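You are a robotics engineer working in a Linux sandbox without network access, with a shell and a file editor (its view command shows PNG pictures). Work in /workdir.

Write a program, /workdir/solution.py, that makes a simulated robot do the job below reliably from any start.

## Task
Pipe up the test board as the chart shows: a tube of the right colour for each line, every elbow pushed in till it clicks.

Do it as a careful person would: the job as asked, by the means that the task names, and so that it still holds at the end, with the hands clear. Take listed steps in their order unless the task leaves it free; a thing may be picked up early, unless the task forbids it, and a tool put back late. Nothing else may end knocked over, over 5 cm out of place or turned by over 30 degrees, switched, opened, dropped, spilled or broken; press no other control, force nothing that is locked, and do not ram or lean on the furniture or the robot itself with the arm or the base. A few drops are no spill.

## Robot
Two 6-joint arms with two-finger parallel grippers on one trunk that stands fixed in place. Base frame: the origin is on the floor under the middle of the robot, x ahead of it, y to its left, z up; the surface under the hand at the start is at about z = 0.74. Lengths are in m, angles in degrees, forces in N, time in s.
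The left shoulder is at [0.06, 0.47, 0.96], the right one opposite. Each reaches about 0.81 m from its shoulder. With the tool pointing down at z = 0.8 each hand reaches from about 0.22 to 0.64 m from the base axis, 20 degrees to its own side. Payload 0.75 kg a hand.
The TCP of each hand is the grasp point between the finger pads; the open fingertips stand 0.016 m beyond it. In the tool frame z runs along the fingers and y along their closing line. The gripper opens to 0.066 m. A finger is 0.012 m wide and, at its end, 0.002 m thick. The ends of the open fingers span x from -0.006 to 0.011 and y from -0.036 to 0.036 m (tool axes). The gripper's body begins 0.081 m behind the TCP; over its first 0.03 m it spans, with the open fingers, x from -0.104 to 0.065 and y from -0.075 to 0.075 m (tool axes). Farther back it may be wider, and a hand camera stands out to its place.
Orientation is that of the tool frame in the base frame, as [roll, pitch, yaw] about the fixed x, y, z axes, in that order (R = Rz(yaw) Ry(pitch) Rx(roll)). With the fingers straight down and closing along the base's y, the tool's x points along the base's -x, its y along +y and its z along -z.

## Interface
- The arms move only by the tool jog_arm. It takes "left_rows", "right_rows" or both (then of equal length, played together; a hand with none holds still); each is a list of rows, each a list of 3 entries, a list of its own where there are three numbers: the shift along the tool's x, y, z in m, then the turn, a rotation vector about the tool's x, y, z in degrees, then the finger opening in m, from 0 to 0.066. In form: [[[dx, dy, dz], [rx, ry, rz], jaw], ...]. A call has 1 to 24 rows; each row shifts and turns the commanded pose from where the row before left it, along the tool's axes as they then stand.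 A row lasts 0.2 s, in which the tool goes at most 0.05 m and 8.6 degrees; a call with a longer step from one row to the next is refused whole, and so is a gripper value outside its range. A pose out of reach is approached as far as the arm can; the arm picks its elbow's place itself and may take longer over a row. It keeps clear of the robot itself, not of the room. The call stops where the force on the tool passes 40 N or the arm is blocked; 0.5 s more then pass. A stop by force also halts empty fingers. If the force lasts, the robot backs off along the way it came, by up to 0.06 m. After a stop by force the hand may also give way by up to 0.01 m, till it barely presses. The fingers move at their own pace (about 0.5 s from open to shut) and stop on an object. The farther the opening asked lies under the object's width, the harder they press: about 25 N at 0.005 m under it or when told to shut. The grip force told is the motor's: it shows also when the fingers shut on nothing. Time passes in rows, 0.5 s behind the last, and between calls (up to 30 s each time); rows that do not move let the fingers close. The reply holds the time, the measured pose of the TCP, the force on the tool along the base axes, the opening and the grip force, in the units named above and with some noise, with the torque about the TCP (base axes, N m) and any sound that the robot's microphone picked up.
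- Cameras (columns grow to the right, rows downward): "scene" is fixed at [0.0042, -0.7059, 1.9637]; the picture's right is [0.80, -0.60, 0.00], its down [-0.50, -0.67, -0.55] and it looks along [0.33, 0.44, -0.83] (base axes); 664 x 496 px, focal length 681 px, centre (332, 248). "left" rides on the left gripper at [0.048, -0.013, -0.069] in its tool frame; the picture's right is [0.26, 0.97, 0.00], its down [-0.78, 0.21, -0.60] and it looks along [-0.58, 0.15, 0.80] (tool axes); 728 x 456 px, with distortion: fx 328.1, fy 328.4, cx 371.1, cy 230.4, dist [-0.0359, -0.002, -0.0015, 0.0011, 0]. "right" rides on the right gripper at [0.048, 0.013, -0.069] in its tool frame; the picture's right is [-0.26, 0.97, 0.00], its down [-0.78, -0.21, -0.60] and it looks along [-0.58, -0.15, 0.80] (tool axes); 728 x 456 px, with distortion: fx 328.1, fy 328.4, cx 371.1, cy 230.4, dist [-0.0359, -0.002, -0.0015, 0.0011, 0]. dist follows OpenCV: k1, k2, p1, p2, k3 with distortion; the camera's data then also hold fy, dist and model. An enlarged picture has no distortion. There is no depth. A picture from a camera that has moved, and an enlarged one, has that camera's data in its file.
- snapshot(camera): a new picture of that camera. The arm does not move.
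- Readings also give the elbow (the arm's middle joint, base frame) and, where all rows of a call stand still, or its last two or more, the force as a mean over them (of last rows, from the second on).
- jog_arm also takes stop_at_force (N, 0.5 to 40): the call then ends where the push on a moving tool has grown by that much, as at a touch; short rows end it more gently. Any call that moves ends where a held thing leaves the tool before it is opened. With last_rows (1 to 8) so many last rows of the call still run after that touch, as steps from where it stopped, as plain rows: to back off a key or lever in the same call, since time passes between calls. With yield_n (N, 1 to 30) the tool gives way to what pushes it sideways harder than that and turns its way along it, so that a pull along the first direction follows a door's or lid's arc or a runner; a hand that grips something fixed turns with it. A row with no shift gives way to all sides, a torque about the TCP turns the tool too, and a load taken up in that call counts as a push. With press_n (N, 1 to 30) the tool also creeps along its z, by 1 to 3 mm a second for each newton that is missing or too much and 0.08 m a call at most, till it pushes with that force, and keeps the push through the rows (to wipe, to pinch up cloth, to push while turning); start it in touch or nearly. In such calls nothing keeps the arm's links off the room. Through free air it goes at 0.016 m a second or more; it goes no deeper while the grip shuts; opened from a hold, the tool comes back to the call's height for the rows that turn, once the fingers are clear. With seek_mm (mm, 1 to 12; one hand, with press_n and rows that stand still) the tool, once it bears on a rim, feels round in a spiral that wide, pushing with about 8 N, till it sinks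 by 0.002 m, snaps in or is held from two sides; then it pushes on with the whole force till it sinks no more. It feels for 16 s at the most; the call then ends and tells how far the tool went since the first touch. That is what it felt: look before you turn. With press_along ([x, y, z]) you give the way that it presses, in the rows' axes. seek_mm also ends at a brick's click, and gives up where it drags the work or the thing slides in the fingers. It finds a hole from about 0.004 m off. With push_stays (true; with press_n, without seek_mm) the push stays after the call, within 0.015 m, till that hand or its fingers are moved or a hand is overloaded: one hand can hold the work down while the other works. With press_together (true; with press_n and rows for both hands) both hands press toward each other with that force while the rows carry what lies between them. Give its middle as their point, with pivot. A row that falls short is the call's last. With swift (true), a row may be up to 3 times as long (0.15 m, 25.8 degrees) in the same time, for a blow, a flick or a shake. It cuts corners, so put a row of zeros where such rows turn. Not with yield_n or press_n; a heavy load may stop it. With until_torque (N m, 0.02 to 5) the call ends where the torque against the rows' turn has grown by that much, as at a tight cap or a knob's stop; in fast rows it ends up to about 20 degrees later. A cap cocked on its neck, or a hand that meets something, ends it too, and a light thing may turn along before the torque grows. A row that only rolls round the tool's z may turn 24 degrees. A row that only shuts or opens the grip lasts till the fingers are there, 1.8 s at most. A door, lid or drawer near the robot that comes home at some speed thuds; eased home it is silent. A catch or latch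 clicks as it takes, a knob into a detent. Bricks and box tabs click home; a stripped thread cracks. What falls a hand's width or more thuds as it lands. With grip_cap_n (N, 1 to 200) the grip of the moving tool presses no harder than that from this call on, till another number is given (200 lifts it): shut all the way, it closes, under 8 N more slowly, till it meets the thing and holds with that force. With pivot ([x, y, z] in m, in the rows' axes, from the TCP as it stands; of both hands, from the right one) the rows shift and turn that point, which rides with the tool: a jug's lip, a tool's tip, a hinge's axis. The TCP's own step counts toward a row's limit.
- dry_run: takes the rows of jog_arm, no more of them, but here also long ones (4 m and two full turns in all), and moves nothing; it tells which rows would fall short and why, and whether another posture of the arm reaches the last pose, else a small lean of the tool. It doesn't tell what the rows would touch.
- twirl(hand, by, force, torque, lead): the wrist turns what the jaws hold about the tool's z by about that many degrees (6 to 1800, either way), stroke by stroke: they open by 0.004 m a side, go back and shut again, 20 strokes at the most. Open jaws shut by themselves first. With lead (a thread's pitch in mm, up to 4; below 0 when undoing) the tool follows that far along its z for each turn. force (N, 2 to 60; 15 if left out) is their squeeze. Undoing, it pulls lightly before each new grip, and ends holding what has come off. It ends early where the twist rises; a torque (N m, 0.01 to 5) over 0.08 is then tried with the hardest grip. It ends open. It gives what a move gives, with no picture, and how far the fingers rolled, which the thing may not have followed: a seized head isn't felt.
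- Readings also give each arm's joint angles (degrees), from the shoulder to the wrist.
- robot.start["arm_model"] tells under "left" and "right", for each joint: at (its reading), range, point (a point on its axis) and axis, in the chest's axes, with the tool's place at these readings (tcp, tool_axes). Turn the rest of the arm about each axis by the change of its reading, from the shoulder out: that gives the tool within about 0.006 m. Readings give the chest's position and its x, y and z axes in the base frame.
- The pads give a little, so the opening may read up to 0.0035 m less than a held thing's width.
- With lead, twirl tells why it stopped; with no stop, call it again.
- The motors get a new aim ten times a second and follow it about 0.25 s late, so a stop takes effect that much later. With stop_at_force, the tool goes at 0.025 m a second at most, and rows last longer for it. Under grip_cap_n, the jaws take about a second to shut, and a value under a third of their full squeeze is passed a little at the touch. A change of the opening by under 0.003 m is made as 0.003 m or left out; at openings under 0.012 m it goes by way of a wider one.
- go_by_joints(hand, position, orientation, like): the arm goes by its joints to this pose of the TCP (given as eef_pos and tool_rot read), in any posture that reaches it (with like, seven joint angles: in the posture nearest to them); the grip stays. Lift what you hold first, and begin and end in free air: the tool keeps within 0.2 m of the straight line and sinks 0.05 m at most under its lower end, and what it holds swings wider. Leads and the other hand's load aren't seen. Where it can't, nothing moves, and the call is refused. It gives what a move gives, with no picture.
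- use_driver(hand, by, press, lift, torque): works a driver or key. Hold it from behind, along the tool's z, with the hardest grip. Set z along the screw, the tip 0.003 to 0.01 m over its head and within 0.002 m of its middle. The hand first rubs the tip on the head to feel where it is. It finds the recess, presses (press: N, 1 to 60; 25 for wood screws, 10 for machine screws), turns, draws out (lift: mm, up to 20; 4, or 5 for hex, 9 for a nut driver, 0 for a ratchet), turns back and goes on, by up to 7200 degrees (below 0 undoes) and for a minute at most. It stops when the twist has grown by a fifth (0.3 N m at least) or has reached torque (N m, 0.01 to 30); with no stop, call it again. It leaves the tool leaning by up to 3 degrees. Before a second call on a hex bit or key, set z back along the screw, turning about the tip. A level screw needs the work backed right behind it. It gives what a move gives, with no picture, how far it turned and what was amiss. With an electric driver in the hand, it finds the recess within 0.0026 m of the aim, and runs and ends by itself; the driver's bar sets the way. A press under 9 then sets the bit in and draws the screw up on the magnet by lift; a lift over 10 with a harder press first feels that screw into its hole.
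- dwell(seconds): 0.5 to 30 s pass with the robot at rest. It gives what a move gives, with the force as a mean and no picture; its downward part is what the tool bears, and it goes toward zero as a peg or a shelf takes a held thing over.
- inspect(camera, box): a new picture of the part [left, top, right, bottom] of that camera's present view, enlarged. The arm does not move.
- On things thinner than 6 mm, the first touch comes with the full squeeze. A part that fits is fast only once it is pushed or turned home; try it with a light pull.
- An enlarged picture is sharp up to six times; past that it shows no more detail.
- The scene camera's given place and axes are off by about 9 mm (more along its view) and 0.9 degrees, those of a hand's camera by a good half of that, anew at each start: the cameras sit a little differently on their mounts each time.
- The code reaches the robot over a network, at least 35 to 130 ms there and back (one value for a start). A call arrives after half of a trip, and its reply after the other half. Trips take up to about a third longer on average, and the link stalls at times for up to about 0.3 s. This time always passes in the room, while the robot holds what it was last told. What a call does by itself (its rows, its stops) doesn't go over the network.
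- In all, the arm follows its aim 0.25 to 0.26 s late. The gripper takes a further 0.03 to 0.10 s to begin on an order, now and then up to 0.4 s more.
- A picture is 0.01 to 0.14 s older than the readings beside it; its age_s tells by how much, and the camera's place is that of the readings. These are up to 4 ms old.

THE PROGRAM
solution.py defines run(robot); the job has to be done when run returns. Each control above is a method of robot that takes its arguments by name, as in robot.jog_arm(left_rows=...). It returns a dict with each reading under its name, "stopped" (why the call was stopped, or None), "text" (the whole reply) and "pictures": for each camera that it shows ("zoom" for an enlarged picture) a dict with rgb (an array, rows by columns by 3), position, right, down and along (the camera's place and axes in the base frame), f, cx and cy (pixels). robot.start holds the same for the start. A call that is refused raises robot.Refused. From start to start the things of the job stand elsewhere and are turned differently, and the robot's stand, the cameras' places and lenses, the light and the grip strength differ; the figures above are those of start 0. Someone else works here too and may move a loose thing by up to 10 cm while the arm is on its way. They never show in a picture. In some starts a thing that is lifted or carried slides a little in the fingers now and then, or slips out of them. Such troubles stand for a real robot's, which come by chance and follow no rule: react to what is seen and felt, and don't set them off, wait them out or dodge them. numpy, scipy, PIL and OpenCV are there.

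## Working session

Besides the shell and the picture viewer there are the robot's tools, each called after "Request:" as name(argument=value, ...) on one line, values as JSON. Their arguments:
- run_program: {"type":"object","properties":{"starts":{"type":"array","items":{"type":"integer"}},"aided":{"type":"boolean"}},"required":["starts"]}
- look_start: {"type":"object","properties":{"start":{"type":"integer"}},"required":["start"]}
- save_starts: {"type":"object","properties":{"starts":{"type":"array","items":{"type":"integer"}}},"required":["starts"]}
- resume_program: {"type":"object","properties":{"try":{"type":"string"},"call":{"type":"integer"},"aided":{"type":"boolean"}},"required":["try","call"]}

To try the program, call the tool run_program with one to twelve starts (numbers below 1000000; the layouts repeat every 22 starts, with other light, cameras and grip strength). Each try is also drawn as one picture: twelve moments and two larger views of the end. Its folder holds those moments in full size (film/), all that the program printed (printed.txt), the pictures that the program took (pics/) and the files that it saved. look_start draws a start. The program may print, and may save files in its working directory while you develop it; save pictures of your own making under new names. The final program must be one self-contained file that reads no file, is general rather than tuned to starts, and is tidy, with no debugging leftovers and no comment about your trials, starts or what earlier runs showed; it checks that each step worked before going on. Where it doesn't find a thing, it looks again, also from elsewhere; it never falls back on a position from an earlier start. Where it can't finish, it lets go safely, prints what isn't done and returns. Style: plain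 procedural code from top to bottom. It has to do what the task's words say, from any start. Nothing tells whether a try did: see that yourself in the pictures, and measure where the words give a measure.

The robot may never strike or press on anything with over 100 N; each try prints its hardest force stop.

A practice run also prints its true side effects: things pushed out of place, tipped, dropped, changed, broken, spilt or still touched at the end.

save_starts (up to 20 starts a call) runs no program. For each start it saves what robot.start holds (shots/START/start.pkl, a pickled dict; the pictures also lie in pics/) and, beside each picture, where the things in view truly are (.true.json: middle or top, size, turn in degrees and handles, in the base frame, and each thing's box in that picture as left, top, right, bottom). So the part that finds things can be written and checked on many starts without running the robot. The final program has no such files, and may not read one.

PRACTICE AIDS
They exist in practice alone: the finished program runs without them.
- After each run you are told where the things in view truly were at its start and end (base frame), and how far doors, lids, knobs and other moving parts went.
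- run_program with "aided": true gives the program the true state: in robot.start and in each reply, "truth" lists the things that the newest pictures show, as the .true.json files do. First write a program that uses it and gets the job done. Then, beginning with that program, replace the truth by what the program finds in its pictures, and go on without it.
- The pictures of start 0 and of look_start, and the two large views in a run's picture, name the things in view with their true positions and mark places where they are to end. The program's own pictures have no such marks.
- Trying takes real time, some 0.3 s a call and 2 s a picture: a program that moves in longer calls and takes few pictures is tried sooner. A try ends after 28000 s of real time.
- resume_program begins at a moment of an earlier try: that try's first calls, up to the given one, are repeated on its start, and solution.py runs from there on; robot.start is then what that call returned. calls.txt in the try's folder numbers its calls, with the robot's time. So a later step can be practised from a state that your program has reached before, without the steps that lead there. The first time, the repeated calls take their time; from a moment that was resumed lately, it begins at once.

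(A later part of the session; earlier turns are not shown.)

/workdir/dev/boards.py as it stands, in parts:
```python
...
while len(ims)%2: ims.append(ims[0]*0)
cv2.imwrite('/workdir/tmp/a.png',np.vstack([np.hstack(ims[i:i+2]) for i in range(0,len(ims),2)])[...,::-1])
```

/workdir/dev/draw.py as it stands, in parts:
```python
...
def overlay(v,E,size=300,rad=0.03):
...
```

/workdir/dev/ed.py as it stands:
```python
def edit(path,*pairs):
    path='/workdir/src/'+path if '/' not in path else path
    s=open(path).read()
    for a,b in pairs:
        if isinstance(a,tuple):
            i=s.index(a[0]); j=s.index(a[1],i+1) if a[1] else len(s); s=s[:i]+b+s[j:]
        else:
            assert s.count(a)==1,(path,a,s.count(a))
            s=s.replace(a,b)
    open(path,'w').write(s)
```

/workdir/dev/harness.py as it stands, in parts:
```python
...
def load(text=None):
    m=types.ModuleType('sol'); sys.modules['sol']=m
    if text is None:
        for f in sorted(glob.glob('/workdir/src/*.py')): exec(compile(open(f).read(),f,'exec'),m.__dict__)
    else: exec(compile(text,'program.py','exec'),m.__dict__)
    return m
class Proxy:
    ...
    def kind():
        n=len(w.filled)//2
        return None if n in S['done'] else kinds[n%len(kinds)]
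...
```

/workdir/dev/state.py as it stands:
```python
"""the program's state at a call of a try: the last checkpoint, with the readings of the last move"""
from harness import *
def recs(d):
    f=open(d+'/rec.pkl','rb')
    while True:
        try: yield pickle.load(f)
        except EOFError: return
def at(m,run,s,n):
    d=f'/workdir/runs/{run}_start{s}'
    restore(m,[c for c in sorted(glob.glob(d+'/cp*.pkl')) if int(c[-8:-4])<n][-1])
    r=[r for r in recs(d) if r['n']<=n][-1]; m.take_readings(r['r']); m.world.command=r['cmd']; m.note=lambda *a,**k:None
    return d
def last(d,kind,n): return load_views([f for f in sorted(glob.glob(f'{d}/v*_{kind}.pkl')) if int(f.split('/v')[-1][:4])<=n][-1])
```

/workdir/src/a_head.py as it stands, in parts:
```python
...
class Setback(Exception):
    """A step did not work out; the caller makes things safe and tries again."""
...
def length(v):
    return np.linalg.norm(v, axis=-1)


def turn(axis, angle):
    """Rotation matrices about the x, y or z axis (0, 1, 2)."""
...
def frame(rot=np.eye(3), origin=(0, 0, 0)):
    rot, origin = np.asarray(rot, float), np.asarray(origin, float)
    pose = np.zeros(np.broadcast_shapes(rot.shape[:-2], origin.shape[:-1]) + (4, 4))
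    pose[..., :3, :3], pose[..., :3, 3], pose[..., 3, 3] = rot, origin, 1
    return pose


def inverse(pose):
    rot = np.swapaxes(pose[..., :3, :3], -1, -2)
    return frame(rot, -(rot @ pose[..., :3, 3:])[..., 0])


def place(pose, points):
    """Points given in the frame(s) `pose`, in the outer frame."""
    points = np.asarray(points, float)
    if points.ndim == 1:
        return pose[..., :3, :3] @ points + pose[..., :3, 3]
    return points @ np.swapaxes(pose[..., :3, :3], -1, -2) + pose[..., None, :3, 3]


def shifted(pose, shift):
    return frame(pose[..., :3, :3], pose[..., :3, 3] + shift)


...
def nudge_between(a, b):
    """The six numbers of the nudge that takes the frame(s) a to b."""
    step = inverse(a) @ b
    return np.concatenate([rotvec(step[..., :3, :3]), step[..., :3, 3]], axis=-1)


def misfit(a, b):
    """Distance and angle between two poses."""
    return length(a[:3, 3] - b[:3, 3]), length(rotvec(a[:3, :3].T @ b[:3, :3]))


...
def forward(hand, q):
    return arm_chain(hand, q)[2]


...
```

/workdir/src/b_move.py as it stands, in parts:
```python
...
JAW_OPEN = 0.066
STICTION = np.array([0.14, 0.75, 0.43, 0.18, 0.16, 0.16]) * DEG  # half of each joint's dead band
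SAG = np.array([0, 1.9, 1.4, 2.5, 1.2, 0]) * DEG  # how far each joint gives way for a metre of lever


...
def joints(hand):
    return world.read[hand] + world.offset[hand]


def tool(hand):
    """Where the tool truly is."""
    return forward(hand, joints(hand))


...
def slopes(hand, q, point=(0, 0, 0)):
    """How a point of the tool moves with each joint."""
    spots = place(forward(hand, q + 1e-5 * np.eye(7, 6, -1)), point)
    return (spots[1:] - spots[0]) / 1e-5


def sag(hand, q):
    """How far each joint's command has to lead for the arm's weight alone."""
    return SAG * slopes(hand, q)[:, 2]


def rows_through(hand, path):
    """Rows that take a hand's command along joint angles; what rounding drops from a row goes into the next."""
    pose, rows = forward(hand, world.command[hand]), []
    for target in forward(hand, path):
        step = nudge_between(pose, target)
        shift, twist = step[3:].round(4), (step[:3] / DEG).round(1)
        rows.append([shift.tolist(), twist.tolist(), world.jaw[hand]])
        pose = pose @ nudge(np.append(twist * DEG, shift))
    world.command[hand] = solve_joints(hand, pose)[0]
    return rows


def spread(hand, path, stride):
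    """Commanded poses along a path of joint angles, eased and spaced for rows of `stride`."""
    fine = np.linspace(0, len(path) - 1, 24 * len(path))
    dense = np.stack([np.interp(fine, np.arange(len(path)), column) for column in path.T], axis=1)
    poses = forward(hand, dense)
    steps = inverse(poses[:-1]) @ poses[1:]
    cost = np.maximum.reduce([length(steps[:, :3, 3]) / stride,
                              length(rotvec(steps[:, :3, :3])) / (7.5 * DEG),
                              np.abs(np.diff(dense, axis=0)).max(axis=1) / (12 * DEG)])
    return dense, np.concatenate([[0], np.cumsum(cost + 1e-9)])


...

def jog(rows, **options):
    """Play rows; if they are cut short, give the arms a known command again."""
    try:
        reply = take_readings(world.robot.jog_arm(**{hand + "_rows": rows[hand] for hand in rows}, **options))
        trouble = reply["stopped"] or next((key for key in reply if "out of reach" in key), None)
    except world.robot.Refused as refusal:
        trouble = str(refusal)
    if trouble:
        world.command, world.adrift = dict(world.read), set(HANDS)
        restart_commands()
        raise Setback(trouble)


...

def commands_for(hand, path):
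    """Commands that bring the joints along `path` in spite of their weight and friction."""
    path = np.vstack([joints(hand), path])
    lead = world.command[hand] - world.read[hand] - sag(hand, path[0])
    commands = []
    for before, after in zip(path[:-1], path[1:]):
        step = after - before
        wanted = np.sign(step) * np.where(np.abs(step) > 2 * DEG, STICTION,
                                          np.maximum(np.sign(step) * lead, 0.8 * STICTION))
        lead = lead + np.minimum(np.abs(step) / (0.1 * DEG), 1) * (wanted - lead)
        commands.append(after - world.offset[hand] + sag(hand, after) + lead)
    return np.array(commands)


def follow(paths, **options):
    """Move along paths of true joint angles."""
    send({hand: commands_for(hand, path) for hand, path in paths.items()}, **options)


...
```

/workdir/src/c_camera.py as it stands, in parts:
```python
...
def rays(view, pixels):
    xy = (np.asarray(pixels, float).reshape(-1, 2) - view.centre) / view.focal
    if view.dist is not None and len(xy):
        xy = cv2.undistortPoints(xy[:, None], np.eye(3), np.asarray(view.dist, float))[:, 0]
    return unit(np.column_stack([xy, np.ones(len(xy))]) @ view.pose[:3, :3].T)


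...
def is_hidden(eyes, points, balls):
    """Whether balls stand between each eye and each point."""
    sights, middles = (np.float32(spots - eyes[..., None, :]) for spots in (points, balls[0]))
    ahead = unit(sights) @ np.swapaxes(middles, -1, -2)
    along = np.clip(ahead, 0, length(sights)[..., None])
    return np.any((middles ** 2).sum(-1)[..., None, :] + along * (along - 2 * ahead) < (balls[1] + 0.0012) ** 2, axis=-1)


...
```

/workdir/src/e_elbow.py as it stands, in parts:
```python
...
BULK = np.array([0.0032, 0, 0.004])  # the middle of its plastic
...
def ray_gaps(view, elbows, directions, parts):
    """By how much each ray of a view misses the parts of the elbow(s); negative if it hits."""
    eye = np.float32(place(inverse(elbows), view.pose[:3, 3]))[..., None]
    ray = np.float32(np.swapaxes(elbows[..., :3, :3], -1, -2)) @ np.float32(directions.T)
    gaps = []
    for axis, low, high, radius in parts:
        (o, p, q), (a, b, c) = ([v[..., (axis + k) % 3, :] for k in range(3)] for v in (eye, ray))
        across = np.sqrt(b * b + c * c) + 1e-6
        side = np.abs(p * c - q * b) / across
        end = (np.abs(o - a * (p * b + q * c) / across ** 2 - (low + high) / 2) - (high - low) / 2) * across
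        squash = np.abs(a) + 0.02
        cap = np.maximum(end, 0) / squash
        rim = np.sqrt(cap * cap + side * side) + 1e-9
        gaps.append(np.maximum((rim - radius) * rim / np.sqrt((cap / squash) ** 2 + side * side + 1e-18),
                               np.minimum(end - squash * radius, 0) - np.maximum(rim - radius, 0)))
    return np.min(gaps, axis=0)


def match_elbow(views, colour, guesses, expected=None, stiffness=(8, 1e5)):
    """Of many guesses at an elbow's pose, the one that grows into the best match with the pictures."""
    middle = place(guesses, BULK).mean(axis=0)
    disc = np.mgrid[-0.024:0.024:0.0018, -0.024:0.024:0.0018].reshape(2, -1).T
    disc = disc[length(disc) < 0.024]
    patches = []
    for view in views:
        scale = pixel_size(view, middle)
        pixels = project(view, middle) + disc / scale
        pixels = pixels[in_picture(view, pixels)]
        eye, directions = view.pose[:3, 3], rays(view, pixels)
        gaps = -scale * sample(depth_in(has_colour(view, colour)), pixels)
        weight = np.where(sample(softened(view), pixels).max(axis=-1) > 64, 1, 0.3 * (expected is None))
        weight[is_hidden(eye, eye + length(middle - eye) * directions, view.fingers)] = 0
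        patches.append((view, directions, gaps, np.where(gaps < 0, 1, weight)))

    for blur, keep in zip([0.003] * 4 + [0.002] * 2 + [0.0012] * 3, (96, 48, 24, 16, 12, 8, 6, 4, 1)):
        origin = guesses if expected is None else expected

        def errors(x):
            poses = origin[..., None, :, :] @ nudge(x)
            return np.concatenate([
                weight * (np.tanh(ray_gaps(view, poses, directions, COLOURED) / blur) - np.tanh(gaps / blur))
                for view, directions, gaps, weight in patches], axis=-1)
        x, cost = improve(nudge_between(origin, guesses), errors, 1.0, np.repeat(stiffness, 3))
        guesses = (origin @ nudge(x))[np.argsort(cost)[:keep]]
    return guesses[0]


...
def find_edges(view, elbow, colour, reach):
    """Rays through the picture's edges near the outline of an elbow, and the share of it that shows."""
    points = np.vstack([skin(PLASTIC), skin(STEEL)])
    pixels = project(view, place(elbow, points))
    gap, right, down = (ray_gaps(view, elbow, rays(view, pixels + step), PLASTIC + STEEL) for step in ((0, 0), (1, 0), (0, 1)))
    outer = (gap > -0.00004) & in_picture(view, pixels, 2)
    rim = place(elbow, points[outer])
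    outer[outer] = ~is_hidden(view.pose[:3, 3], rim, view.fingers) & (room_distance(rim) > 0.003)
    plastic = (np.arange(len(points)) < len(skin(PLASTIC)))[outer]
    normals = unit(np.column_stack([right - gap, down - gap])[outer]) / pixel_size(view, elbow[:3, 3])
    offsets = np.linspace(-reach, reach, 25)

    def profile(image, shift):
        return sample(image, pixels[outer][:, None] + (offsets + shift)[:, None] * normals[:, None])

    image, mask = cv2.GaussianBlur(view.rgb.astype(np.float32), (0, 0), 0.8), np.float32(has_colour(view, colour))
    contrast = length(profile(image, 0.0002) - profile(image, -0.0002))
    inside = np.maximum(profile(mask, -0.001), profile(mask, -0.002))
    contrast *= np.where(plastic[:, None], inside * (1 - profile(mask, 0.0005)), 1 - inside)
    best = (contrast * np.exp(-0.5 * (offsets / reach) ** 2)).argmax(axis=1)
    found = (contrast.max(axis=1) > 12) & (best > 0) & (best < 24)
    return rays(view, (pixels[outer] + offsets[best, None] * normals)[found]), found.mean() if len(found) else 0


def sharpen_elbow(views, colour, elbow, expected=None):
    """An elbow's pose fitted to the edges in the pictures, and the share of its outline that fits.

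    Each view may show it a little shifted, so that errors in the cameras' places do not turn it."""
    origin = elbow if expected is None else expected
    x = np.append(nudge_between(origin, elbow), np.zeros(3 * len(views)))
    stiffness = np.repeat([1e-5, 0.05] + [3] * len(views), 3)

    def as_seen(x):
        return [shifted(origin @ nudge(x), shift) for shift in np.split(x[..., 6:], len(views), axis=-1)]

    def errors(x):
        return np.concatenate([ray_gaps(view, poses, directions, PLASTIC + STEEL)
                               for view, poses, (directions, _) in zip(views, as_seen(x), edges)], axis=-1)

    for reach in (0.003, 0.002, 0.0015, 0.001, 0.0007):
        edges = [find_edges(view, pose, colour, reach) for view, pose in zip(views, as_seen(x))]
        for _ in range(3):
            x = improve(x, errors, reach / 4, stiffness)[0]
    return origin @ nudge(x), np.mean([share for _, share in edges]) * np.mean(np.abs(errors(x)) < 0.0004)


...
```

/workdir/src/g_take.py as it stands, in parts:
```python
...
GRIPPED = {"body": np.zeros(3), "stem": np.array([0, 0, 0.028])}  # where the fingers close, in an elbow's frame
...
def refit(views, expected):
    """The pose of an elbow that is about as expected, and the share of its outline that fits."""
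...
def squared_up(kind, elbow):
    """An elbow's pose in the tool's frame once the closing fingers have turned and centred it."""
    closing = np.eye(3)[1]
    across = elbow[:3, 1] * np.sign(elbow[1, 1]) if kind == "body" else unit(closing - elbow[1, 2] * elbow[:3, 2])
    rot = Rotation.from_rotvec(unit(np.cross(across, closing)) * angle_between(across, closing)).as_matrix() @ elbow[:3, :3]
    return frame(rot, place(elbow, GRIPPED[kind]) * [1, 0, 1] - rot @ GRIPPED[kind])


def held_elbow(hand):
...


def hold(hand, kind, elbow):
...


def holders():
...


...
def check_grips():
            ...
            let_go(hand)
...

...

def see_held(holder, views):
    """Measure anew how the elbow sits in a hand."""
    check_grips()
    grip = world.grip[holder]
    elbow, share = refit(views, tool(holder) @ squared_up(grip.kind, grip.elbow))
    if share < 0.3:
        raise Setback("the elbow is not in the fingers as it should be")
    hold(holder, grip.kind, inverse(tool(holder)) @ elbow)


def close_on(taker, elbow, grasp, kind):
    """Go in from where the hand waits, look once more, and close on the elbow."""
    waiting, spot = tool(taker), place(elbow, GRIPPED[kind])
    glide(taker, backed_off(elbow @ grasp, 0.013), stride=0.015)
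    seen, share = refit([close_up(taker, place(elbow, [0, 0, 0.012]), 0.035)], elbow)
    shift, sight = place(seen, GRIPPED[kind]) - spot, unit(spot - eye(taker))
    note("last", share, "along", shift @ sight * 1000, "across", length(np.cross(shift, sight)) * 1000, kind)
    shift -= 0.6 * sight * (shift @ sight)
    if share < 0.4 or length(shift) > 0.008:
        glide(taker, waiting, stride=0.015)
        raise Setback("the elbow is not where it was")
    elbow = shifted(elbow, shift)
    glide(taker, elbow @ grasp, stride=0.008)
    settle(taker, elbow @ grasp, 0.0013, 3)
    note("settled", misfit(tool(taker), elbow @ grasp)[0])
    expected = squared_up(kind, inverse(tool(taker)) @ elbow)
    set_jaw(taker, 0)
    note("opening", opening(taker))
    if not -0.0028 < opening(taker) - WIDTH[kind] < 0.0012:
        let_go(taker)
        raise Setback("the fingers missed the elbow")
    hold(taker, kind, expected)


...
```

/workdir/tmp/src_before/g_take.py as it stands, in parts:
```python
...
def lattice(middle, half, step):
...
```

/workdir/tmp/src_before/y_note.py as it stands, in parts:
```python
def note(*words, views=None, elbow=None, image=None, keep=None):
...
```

```bash
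cd /workdir; cat > tmp/e.py <<'E'
from ed import edit
edit('b_move.py',
("""STICTION = np.array([0.14, 0.75, 0.43, 0.18, 0.16, 0.16]) * DEG  # half of each joint's dead band
SAG = np.array([0, 1.9, 1.4, 2.5, 1.2, 0]) * DEG  # how far each joint gives way for a metre of lever
""","""STICTION = np.array([0.15, 0.05, 0.36, 0.2, 0.2, 0.23]) * DEG  # half of each joint's dead band
DRAG = np.array([0, 1.42, 0.22, 0, 0, 0]) * DEG  # what a metre of lever adds to that
SAG = np.array([0, 2.1, 1.35, 2.5, 1.2, 0]) * DEG  # how far each joint gives way for a metre of lever
"""),
("""def rows_through(""",'''def stiction(hand, q):
    """How much farther each joint's command has to lead before the joint moves."""
    return STICTION + DRAG * np.abs(slopes(hand, q)[:, 2])


def rows_through('''),
(("def spread(","def jog("),'''def along(path, marks, places):
    """The joint angles at places on a path whose postures lie at `marks`."""
    return np.stack([np.interp(places, marks, column) for column in path.T], axis=1)


def rows_needed(hand, path, stride):
    """What share of a row each step of a fine path takes."""
    poses = forward(hand, path)
    steps = nudge_between(poses[:-1], poses[1:])
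    return np.maximum.reduce([length(steps[:, 3:]) / stride, length(steps[:, :3]) / (7.5 * DEG),
                              np.abs(np.diff(path, axis=0)).max(axis=1) / (12 * DEG)])


def send(paths, stride=0.04, rest=0):
    """Play paths of commanded joint angles, one for each hand that is to move; the hands keep in step."""
    paths = {hand: along(np.vstack([world.command[hand], path]), np.linspace(0, 1, len(path) + 1), np.linspace(0, 1, 24 * len(path) + 1))
             for hand, path in paths.items()}
    marks = np.append(0, np.cumsum(np.max([rows_needed(hand, path, stride) for hand, path in paths.items()], axis=0) + 1e-9))
    count = int(marks[-1] * 1.05) + 1
    speed = np.concatenate([[0.5], np.ones(count - 1), [0.5]]) if count > 1 else np.ones(1)
    places = marks[-1] * np.append(np.cumsum(speed) / speed.sum(), np.ones(rest))
    for first in range(0, len(places), 24):
        jog({hand: rows_through(hand, along(path, marks, places[first:first + 24])) for hand, path in paths.items()})


'''),
(("def commands_for(","def follow("),'''def commands_for(hand, path):
    """Commands that bring the joints along `path` in spite of their weight and friction.

    A short correction had better fall short than overshoot."""
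    least, path = 0.8 if len(path) < 4 else 1, np.vstack([joints(hand), path])
    lead = world.command[hand] - world.read[hand] - sag(hand, path[0])
    commands = []
    for before, after in zip(path[:-1], path[1:]):
        step, band = after - before, stiction(hand, after)
        wanted = np.sign(step) * np.where(np.abs(step) > 2 * DEG, band, np.clip(np.sign(step) * lead, least * band, band + 0.45 * DEG))
        lead = lead + np.minimum(np.abs(step) / (0.1 * DEG), 1) * (wanted - lead)
        commands.append(after - world.offset[hand] + sag(hand, after) + lead)
    return np.array(commands)


'''))
edit('g_take.py',
(("def see_held(","def close_on("),'''def see_held(holder, views):
    """Measure anew how the elbow sits in a hand; it may have swung round between the fingers."""
    check_grips()
    grip = world.grip[holder]
    expected = squared_up(grip.kind, grip.elbow)
    pivot = frame(origin=place(expected, GRIPPED[grip.kind]))
    elbow, share = refit(views, tool(holder) @ expected)
    for swing in np.array([20, -20, 45, -45, 70, -70]) * DEG:
        if share < 0.55:
            swung, swung_share = refit(views, tool(holder) @ pivot @ frame(turn(1, swing)) @ inverse(pivot) @ expected)
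            if swung_share > share + 0.1:
                elbow, share = swung, swung_share
    if share < 0.3:
        raise Setback("the elbow is not in the fingers as it should be")
    hold(holder, grip.kind, inverse(tool(holder)) @ elbow)


'''))
E
dev/py tmp/e.py; grep -n "along" src/*.py | grep -v '"""' | cut -c1-140; cat > tmp/t.py <<'E'
from state import *
import re,cv2,draw
m=load(); W=m.world; L=m.length; ims=[]
for f in sorted(glob.glob('/workdir/runs/037_*/log.txt')):
    s=int(f.split('start')[1].split('/')[0]); t=open(f).read()
    for g in re.finditer(r'\[(\d+) \d+s\] refit (\S+) .*\n(.*)',t):
        n=int(g[1])
        if float(g[2])<0.55 and '] last' not in g[3]:
            d=at(m,'037',s,n); vs,old,col=last(d,'refit',n)
            hs=[h for h in m.holders() if W.grip[h].kind!='tube']
            if not hs: continue
            h=min(hs,key=lambda h:L(m.held_elbow(h)[:3,3]-old[:3,3])); m.check_grips=lambda:None; sh=[]
            m.note=lambda *a,**k:sh.append(round(a[1],2)); e0=m.held_elbow(h); t0=time.time()
            try: m.see_held(h,vs)
            except m.Setback: pass
            e=m.held_elbow(h); print(s,n,W.grip[h].kind,len(vs),g[2],[float(x) for x in sh],'moved',[round(x,1) for x in(m.misfit(e,old)[0]*1000,m.misfit(e,old)[1]/m.DEG)],round(time.time()-t0,1),flush=True)
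            im=np.hstack([cv2.resize(draw.overlay(v,e),(200,200)) for v in (vs+vs)[:2]]); cv2.putText(im,f'{s}@{n} {max(sh):.2f}',(2,14),0,0.5,(255,0,255),1); ims.append(im)
while len(ims)%4: ims.append(ims[0]*0)
cv2.imwrite('/workdir/tmp/a.png',np.vstack([np.hstack(ims[i:i+4]) for i in range(0,len(ims),4)]))
E
T=560 dev/py tmp/t.py | sed 's/np.float64//g'
```

```text
src/b_move.py:70:def along(path, marks, places):
src/b_move.py:85:    paths = {hand: along(np.vstack([world.command[hand], path]), np.linspace(0, 1, len(path) + 1), np.linspace(0, 1, 24 * l
src/b_move.py:92:        jog({hand: rows_through(hand, along(path, marks, places[first:first + 24])) for hand, path in paths.items()})
src/c_camera.py:7:    along = unit(np.array([-0.5769, -0.1527 * side, 0.8024]))
src/c_camera.py:8:    return frame(np.column_stack([right, np.cross(along, right), along]),
src/c_camera.py:13:    u, _, v = np.linalg.svd(np.column_stack([picture["right"], picture["down"], picture["along"]]))
src/c_camera.py:61:    along = np.clip(ahead, 0, length(sights)[..., None])
src/c_camera.py:62:    return np.any((middles ** 2).sum(-1)[..., None, :] + along * (along - 2 * ahead) < (balls[1] + 0.0012) ** 2, axis=-1)
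src/d_board.py:43:    along = (score[i + 1, j] - score[i - 1, j]) / (4 * score[i, j] - 2 * score[i + 1, j] - 2 * score[i - 1, j] + 1e-9)
src/d_board.py:44:    return np.column_stack([xs[j] + across * step, ys[i] + along * step, np.zeros(len(i))])
src/e_elbow.py:9:# An elbow's frame has z along the stem and x along the arm. Its parts: axis, from, to, radius.
src/g_take.py:287:    note("last", share, "along", shift @ sight * 1000, "across", length(np.cross(shift, sight)) * 1000, kind)
src/h_pick.py:67:            along = unit(path[n + 1] - path[n - 1])
src/h_pick.py:68:            across = unit(np.cross(along, UP))
src/h_pick.py:70:            rot = np.column_stack([along, across, np.cross(along, across)]) @ turn(0, lean) @ turn(1, pitch) @ turn(2, flip
114 558 stem 2 0.4944 [0.5, 0.43, 0.38, 0.29, 0.3, 0.1, 0.33] moved [(0.1), (0.5)] 3.1
115 689 stem 2 0.4213 [0.42, 0.45, 0.44, 0.1, 0.26, 0.17, 0.54] moved [(32.6), (66.1)] 2.5
115 692 stem 2 0.4607 [0.97] moved [(0.2), (0.0)] 0.1
24 269 stem 2 0.5301 [0.52, 0.4, 0.28, 0.27, 0.28, 0.36, 0.07] moved [(0.0), (0.3)] 2.6
24 431 body 2 0.5157 [0.6] moved [(1.8), (4.8)] 0.4
24 455 stem 2 0.4559 [0.46, 0.46, 0.45, 0.3, 0.09, 0.29, 0.13] moved [(0.2), (0.3)] 2.8
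24 459 stem 2 0.4567 [0.46, 0.72] moved [(7.3), (26.2)] 0.7
24 573 stem 2 0.4655 [0.44, 0.45, 0.5, 0.57] moved [(4.7), (49.4)] 1.8
24 1054 body 2 0.3095 [0.38, 0.38, 0.23, 0.33, 0.37, 0.8] moved [(1.8), (47.4)] 2.4
24 1060 body 2 0.3714 [0.2, 0.28, 0.4, 0.61] moved [(2.2), (20.9)] 1.6
24 1065 body 2 0.5119 [0.56] moved [(1.2), (7.9)] 0.4
24 1073 body 2 0.5429 [0.26, 0.45, 0.29, 0.25, 0.36, 0.22, 0.33] moved [(1.6), (5.4)] 2.7
24 1078 body 2 0.5168 [0.21, 0.46, 0.24, 0.24, 0.38, 0.25, 0.36] moved [(3.0), (10.0)] 3.2
25 740 stem 2 0.3518 [0.38, 0.19, 0.91] moved [(15.8), (64.8)] 1.3
25 1130 body 2 0.4007 [0.47, 0.36, 0.42, 0.4, 0.4, 0.32, 0.15] moved [(0.8), (1.8)] 3.0
25 1138 body 2 0.4083 [0.25, 0.34, 0.54, 0.39, 0.18, 0.27, 0.15] moved [(1.8), (6.2)] 3.1
25 1149 body 2 0.4879 [0.5, 0.49, 0.48, 0.42, 0.35, 0.29, 0.33] moved [(0.2), (0.8)] 3.1
25 1165 body 2 0.5278 [0.57] moved [(2.7), (5.0)] 0.4
26 213 stem 2 0.4589 [0.44, 0.94] moved [(2.1), (5.6)] 1.0
26 217 stem 2 0.4802 [0.97] moved [(0.6), (1.5)] 0.5
26 1075 stem 2 0.407 [0.41, 0.44, 0.31, 0.45, 0.28, 0.28, 0.21] moved [(3.0), (10.1)] 3.3
26 1078 stem 2 0.4859 [0.54, 0.59, 0.36, 0.26, 0.29, 0.34, 0.05] moved [(0.2), (4.3)] 3.4
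28 638 body 2 0.5332 [0.52, 0.46, 0.51, 0.31, 0.53, 0.37, 0.35] moved [(0.6), (5.5)] 3.0
28 1541 body 2 0.5368 [0.59] moved [(0.1), (0.6)] 0.4
28 1546 body 2 0.3608 [0.4, 0.68] moved [(4.0), (28.9)] 0.9
29 1345 stem 2 0.4821 [0.48, 0.38, 0.47, 0.29, 0.42, 0.28, 0.47] moved [(0.3), (0.5)] 3.1
29 1349 stem 2 0.4464 [0.91] moved [(0.2), (0.4)] 0.4
37 373 stem 2 0.4695 [0.47, 0.83] moved [(2.0), (0.8)] 0.8
37 377 stem 2 0.462 [0.46, 0.51, 0.93] moved [(1.2), (5.4)] 1.4
37 569 body 2 0.4518 [0.48, 0.47, 0.48, 0.32, 0.35, 0.49, 0.25] moved [(0.2), (2.0)] 3.0
37 997 body 2 0.5116 [0.49, 0.54, 0.45, 0.24, 0.37, 0.26, 0.27] moved [(1.1), (4.0)] 3.2
37 1018 body 2 0.4827 [0.57] moved [(0.8), (3.9)] 0.4
37 1026 body 2 0.4491 [0.5, 0.49, 0.64] moved [(1.7), (7.6)] 1.4
37 1046 body 2 0.363 [0.41, 0.41, 0.48, 0.21, 0.47, 0.18, 0.26] moved [(0.2), (0.5)] 3.2
37 1049 body 2 0.5091 [0.48, 0.48, 0.54, 0.35, 0.2, 0.25, 0.41] moved [(0.6), (1.3)] 3.1
37 1077 body 2 0.5147 [0.66] moved [(2.8), (5.6)] 0.5
38 592 body 2 0.5449 [0.51, 0.55, 0.32, 0.28, 0.26, 0.25, 0.14] moved [(0.0), (0.3)] 3.3
38 612 body 2 0.4405 [0.4, 0.3, 0.39, 0.24, 0.43, 0.26, 0.32] moved [(0.3), (1.2)] 3.3
38 620 body 2 0.4598 [0.37, 0.35, 0.42, 0.25, 0.22, 0.25, 0.32] moved [(2.6), (6.8)] 3.1
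38 628 body 2 0.3898 [0.4, 0.38, 0.37, 0.31, 0.34, 0.25, 0.36] moved [(0.2), (1.4)] 3.0
38 639 body 2 0.4892 [0.44, 0.35, 0.34, 0.38, 0.3, 0.32, 0.13] moved [(0.6), (5.1)] 3.4
38 644 body 2 0.4372 [0.48, 0.4, 0.43, 0.27, 0.33, 0.25, 0.23] moved [(0.1), (1.9)] 2.7
38 652 body 2 0.457 [0.48, 0.4, 0.44, 0.24, 0.31, 0.32, 0.3] moved [(0.1), (0.9)] 3.3
38 660 body 2 0.3792 [0.31, 0.27, 0.32, 0.28, 0.22, 0.33, 0.25] moved [(0.4), (1.7)] 3.2
38 671 body 2 0.3964 [0.38, 0.19, 0.32, 0.28, 0.2, 0.31, 0.3] moved [(0.5), (2.3)] 3.1
38 676 body 2 0.3206 [0.33, 0.37, 0.36, 0.26, 0.36, 0.33, 0.32] moved [(0.7), (3.5)] 3.4
38 684 body 2 0.4861 [0.41, 0.33, 0.4, 0.29, 0.38, 0.33, 0.37] moved [(1.5), (6.2)] 3.3
38 692 body 2 0.4459 [0.46, 0.44, 0.5, 0.27, 0.28, 0.38, 0.17] moved [(0.2), (0.3)] 3.4
38 703 body 2 0.3917 [0.43, 0.4, 0.37, 0.38, 0.39, 0.34, 0.35] moved [(0.2), (0.4)] 3.3
38 708 body 2 0.4458 [0.56] moved [(0.5), (7.8)] 0.5
38 716 body 2 0.4701 [0.52, 0.5, 0.51, 0.23, 0.42, 0.33, 0.12] moved [(0.3), (0.7)] 3.2
38 724 body 2 0.4208 [0.48, 0.48, 0.43, 0.3, 0.32, 0.28, 0.19] moved [(0.5), (1.3)] 3.5
38 736 body 2 0.537 [0.54, 0.54, 0.47, 0.33, 0.44, 0.3, 0.19] moved [(0.1), (0.5)] 3.5
38 741 body 2 0.5032 [0.47, 0.43, 0.49, 0.42, 0.41, 0.32, 0.12] moved [(0.2), (1.6)] 3.1
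38 749 body 2 0.4588 [0.45, 0.28, 0.43, 0.31, 0.41, 0.28, 0.31] moved [(1.2), (3.6)] 3.0
38 757 body 2 0.3891 [0.44, 0.28, 0.43, 0.28, 0.45, 0.34, 0.14] moved [(0.4), (0.7)] 3.2
38 767 body 2 0.4918 [0.47, 0.31, 0.42, 0.29, 0.35, 0.4, 0.38] moved [(0.1), (0.7)] 3.4
38 772 body 2 0.3903 [0.41, 0.26, 0.45, 0.31, 0.39, 0.31, 0.35] moved [(0.2), (1.6)] 3.4
38 1036 body 2 0.5047 [0.47, 0.41, 0.47, 0.4, 0.35, 0.35, 0.13] moved [(1.4), (17.7)] 3.4
39 237 stem 2 0.3017 [0.24, 0.3, 0.24, 0.12, 0.28, 0.32, 0.59] moved [(25.7), (77.4)] 3.5
39 242 stem 2 0.1539 [0.1, 0.12, 0.16, 0.14, 0.63] moved [(16.2), (75.2)] 2.3
39 246 stem 2 0.1097 [0.11, 0.08, 0.28, 0.12, 0.67] moved [(22.5), (71.9)] 2.3
39 250 stem 2 0.1658 [0.14, 0.15, 0.28, 0.16, 0.72] moved [(16.2), (78.0)] 2.4
39 254 stem 2 0.3224 [0.25, 0.05, 0.3, 0.09, 0.76] moved [(15.9), (75.1)] 2.5
39 258 stem 2 0.2588 [0.31, 0.14, 0.37, 0.12, 0.61] moved [(14.2), (67.3)] 2.3
39 262 stem 2 0.4162 [0.25, 0.24, 0.48, 0.12, 0.62] moved [(10.1), (43.1)] 2.4
39 265 stem 2 0.0851 [0.11, 0.09, 0.27, 0.32, 0.11, 0.32, 0.58] moved [(21.4), (53.0)] 3.5
```

View /workdir/tmp/a.png

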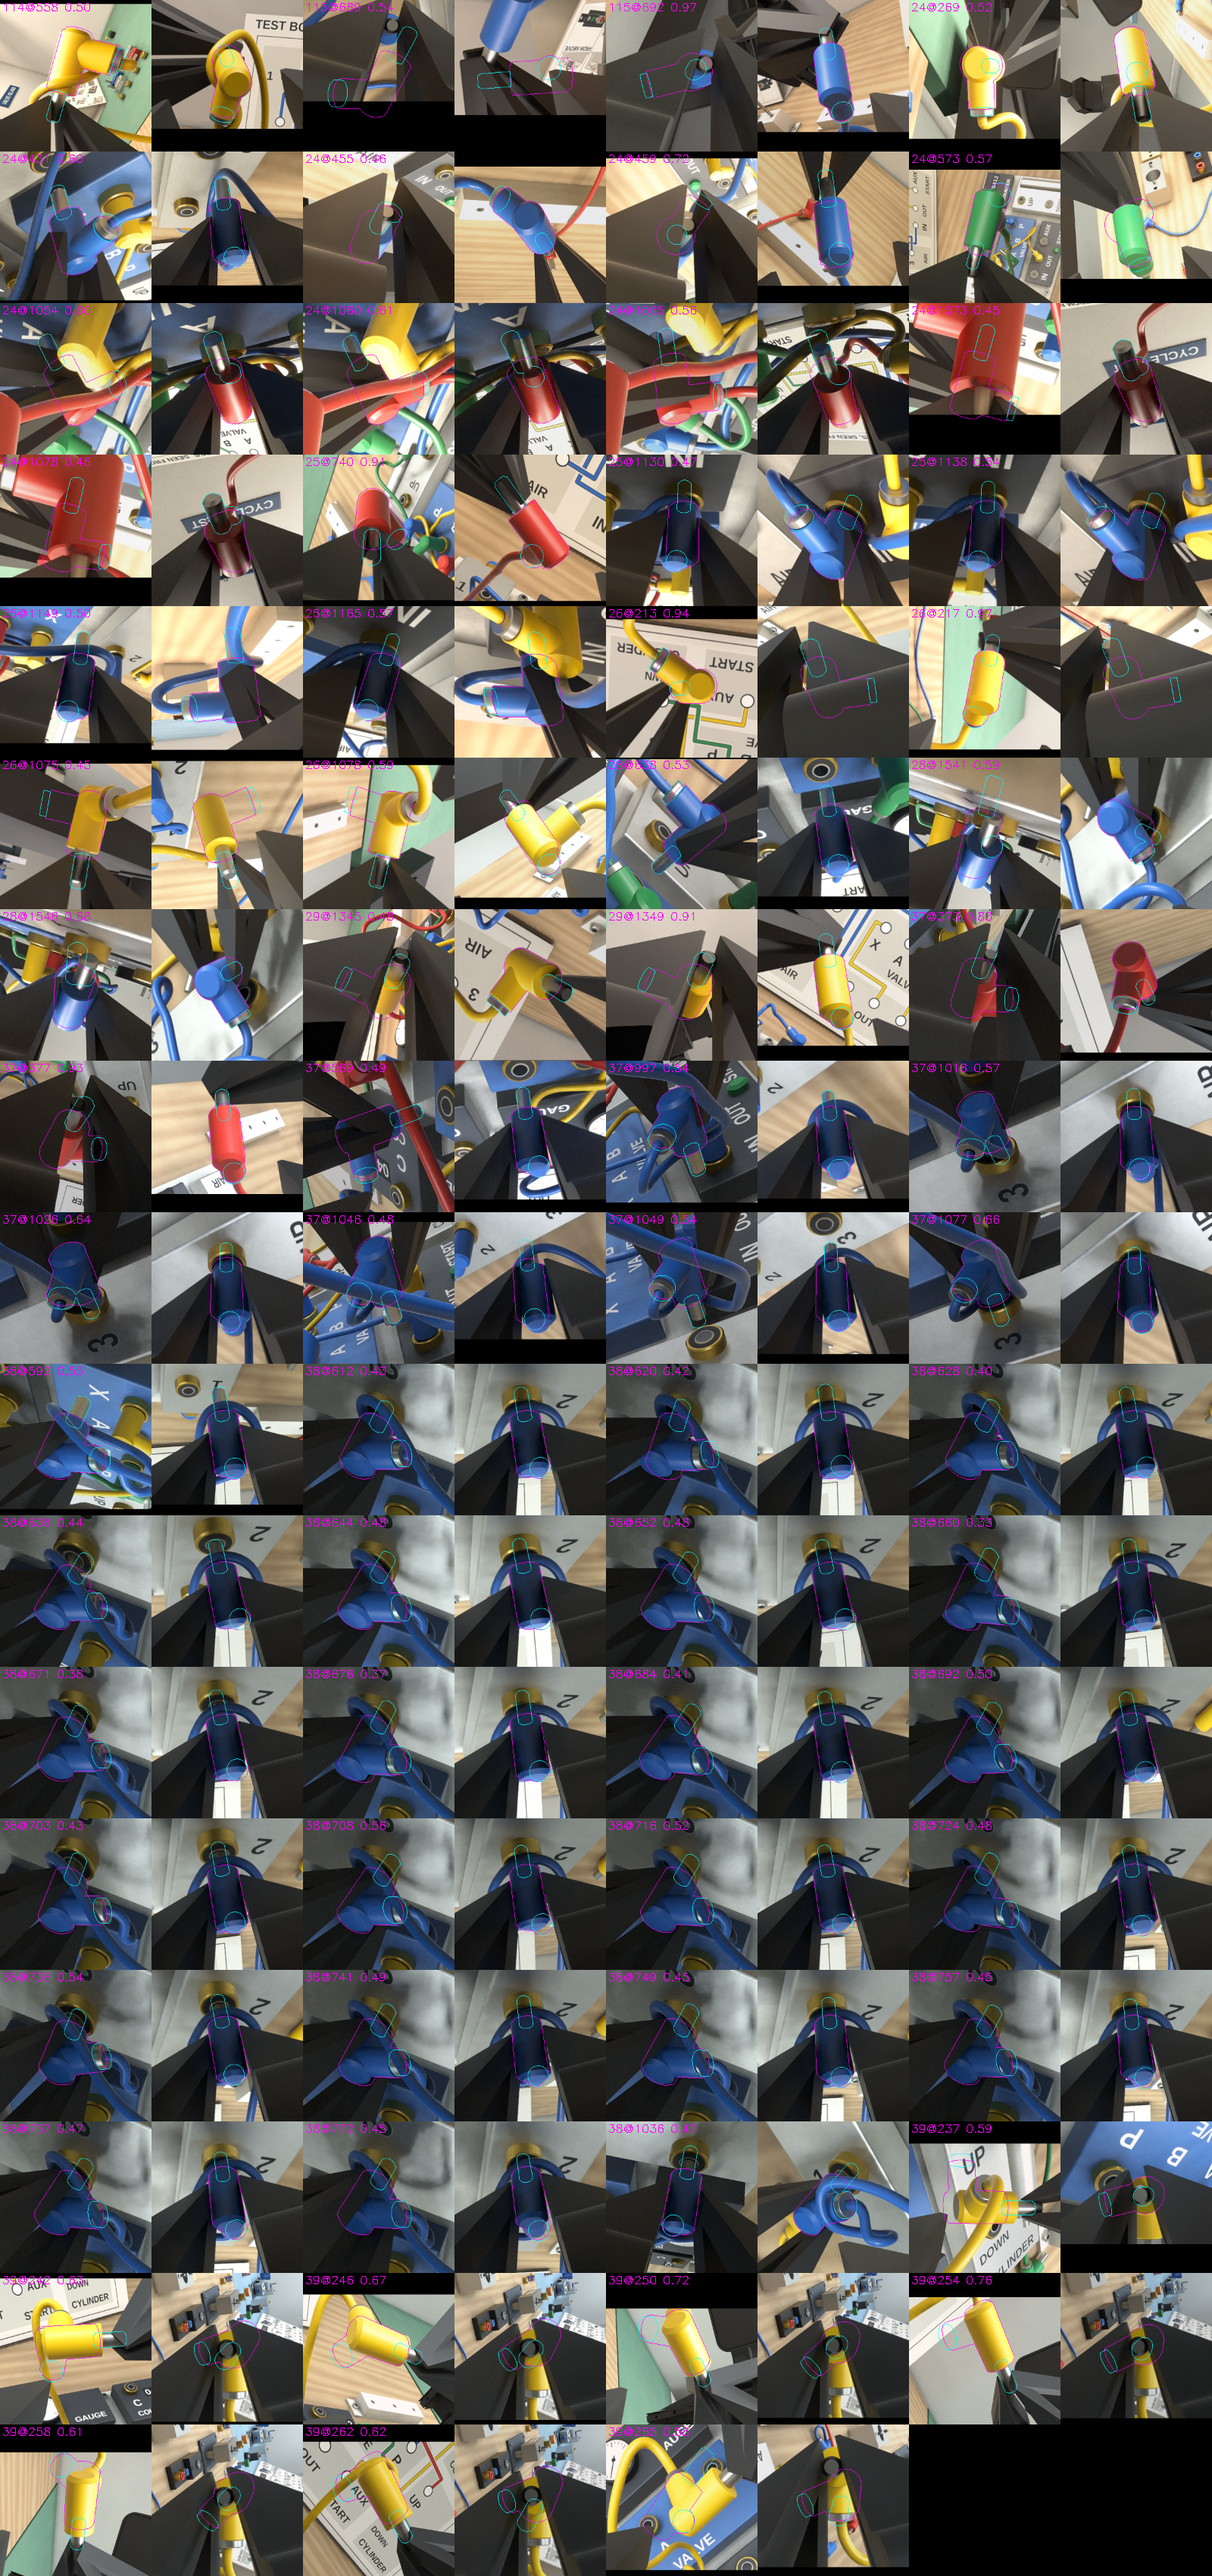

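```bash
cd /workdir; sed -i 's/\balong(/postures_at(/g' src/b_move.py; cat > tmp/e.py <<'E'
from ed import edit
edit('e_elbow.py',
("""    eye = np.float32(place(inverse(elbows), view.pose[:3, 3]))[..., None]
""","""    source = np.float32(place(inverse(elbows), view.pose[:3, 3]))[..., None]
"""),("for v in (eye, ray))","for v in (source, ray))"),
("""    disc = np.mgrid[-0.024:0.024:0.0018, -0.024:0.024:0.0018].reshape(2, -1).T
    disc = disc[length(disc) < 0.024]
""","""    radius = max(0.024, 0.015 + length(place(guesses, BULK) - middle).max())
    disc = lattice(0, (radius, radius), 0.0018).reshape(-1, 2)
    disc = disc[length(disc) < radius]
"""),
("""        eye, directions = view.pose[:3, 3], rays(view, pixels)
""","""        source, directions = view.pose[:3, 3], rays(view, pixels)
"""),("is_hidden(eye, eye + length(middle - eye) * directions","is_hidden(source, source + length(middle - source) * directions"),
("and the share of it that shows.","and how many there could have been."),
("found.mean() if len(found) else 0","len(found)"),
("np.mean([share for _, share in edges]) * np.mean(np.abs(errors(x)) < 0.0004)","np.sum(np.abs(errors(x)) < 0.0004) / max(sum(count for _, count in edges), 50)"))
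edit('g_take.py',
(("    pivot = frame(origin=place(expected","    if share < 0.3:"),'''    elbow, share = refit(views, tool(holder) @ expected)
    if share < 0.72 and any(views):
        pivot, shown = place(expected, GRIPPED[grip.kind]), [view for view in views if view]
        swings, spins = (v.ravel() * DEG for v in np.meshgrid(np.arange(-90, 91, 15), np.arange(0, 360, 45 if grip.kind == "stem" else 360)))
        guesses = tool(holder) @ frame(turn(1, swings), pivot) @ shifted(expected, -pivot) @ frame(turn(2, spins))
        swung, swung_share = sharpen_elbow(shown, world.colour, match_elbow(shown, world.colour, guesses))
        note("swung", swung_share, misfit(swung, elbow)[1] / DEG, views=shown, elbow=swung)
        if swung_share > max(share + 0.12, 0.6):
            elbow, share = swung, swung_share
'''))
E
dev/py tmp/e.py; cat > tmp/t.py <<'E'
from state import *
import re,cv2,draw
m=load(); W=m.world; L=m.length; ims=[]; keep=[]; S=[]
for f in sorted(glob.glob('/workdir/runs/037_*/log.txt')):
    s=int(f.split('start')[1].split('/')[0]); t=open(f).read()
    for g in re.finditer(r'\[(\d+) \d+s\] refit (\S+) .*\n(.*)',t):
        n=int(g[1])
        if float(g[2])<0.62 and '] last' not in g[3] and not (s==38 and 620<n<780):
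            d=at(m,'037',s,n); vs,old,col=last(d,'refit',n)
            hs=[h for h in m.holders() if W.grip[h].kind!='tube']
            if not hs: continue
            h=min(hs,key=lambda h:L(m.held_elbow(h)[:3,3]-old[:3,3])); m.check_grips=lambda:None; sh=[]
            m.note=lambda *a,**k:sh.append(round(float(a[1]),2)); t0=time.time()
            try: m.see_held(h,vs)
            except m.Setback: pass
            e=m.held_elbow(h); S.append(sh[0]); 
            if len(sh)>1 and sh[1]>max(sh[0]+0.12,0.6) or s==39 or m.misfit(e,old)[1]>0.3:
                keep.append(f'{s}@{n}{W.grip[h].kind[0]}{sh} {m.misfit(e,old)[1]/m.DEG:.0f}d {time.time()-t0:.0f}s')
                im=np.hstack([cv2.resize(draw.overlay(v,e),(150,150)) for v in (vs+vs)[:2]]); cv2.putText(im,f'{s}@{n} {sh}',(2,14),0,0.5,(255,0,255),1); ims.append(im)
print(*keep,sep='; '); print(np.sort(S))
while len(ims)%5: ims.append(ims[0]*0)
cv2.imwrite('/workdir/tmp/a.png',np.vstack([np.hstack(ims[i:i+5]) for i in range(0,len(ims),5)]))
E
T=560 dev/py tmp/t.py
```

```text
24@1060b[0.2, 0.57] 43d 0s; 25@740s[0.4, 0.88] 69d 1s; 26@1075s[0.4, 0.91] 105d 1s; 26@1078s[0.54, 0.89] 93d 1s; 38@1036b[0.49, 0.5] 18d 0s; 39@220b[0.58, 0.53] 0d 0s; 39@237s[0.24, 0.47] 15d 1s; 39@242s[0.12, 0.94] 98d 1s; 39@246s[0.27, 0.88] 104d 1s; 39@250s[0.16, 0.79] 113d 1s; 39@254s[0.27, 1.0] 97d 1s; 39@258s[0.16, 0.97] 93d 1s; 39@262s[0.41, 0.59] 7d 1s; 39@265s[0.12, 0.29] 55d 1s
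[0.12 0.12 0.16 0.16 0.16 0.17 0.2  0.24 0.26 0.27 0.27 0.28 0.32 0.36 0.4  0.4  0.4  0.41 0.42 0.44 0.46 0.47 0.48 0.48 0.48 0.48 0.49 0.49 0.49 0.51 0.51 0.51 0.51 0.52 0.52 0.52 0.53 0.53 0.53
 0.53 0.54 0.54 0.54 0.57 0.58 0.58 0.58 0.58 0.59 0.59 0.59 0.6  0.6  0.61 0.62 0.63 0.63 0.64 0.64 0.65 0.66 0.67 0.68 0.72 0.84 0.87 0.87 0.9  0.91 0.92 0.93 0.94 0.95 0.96]
```

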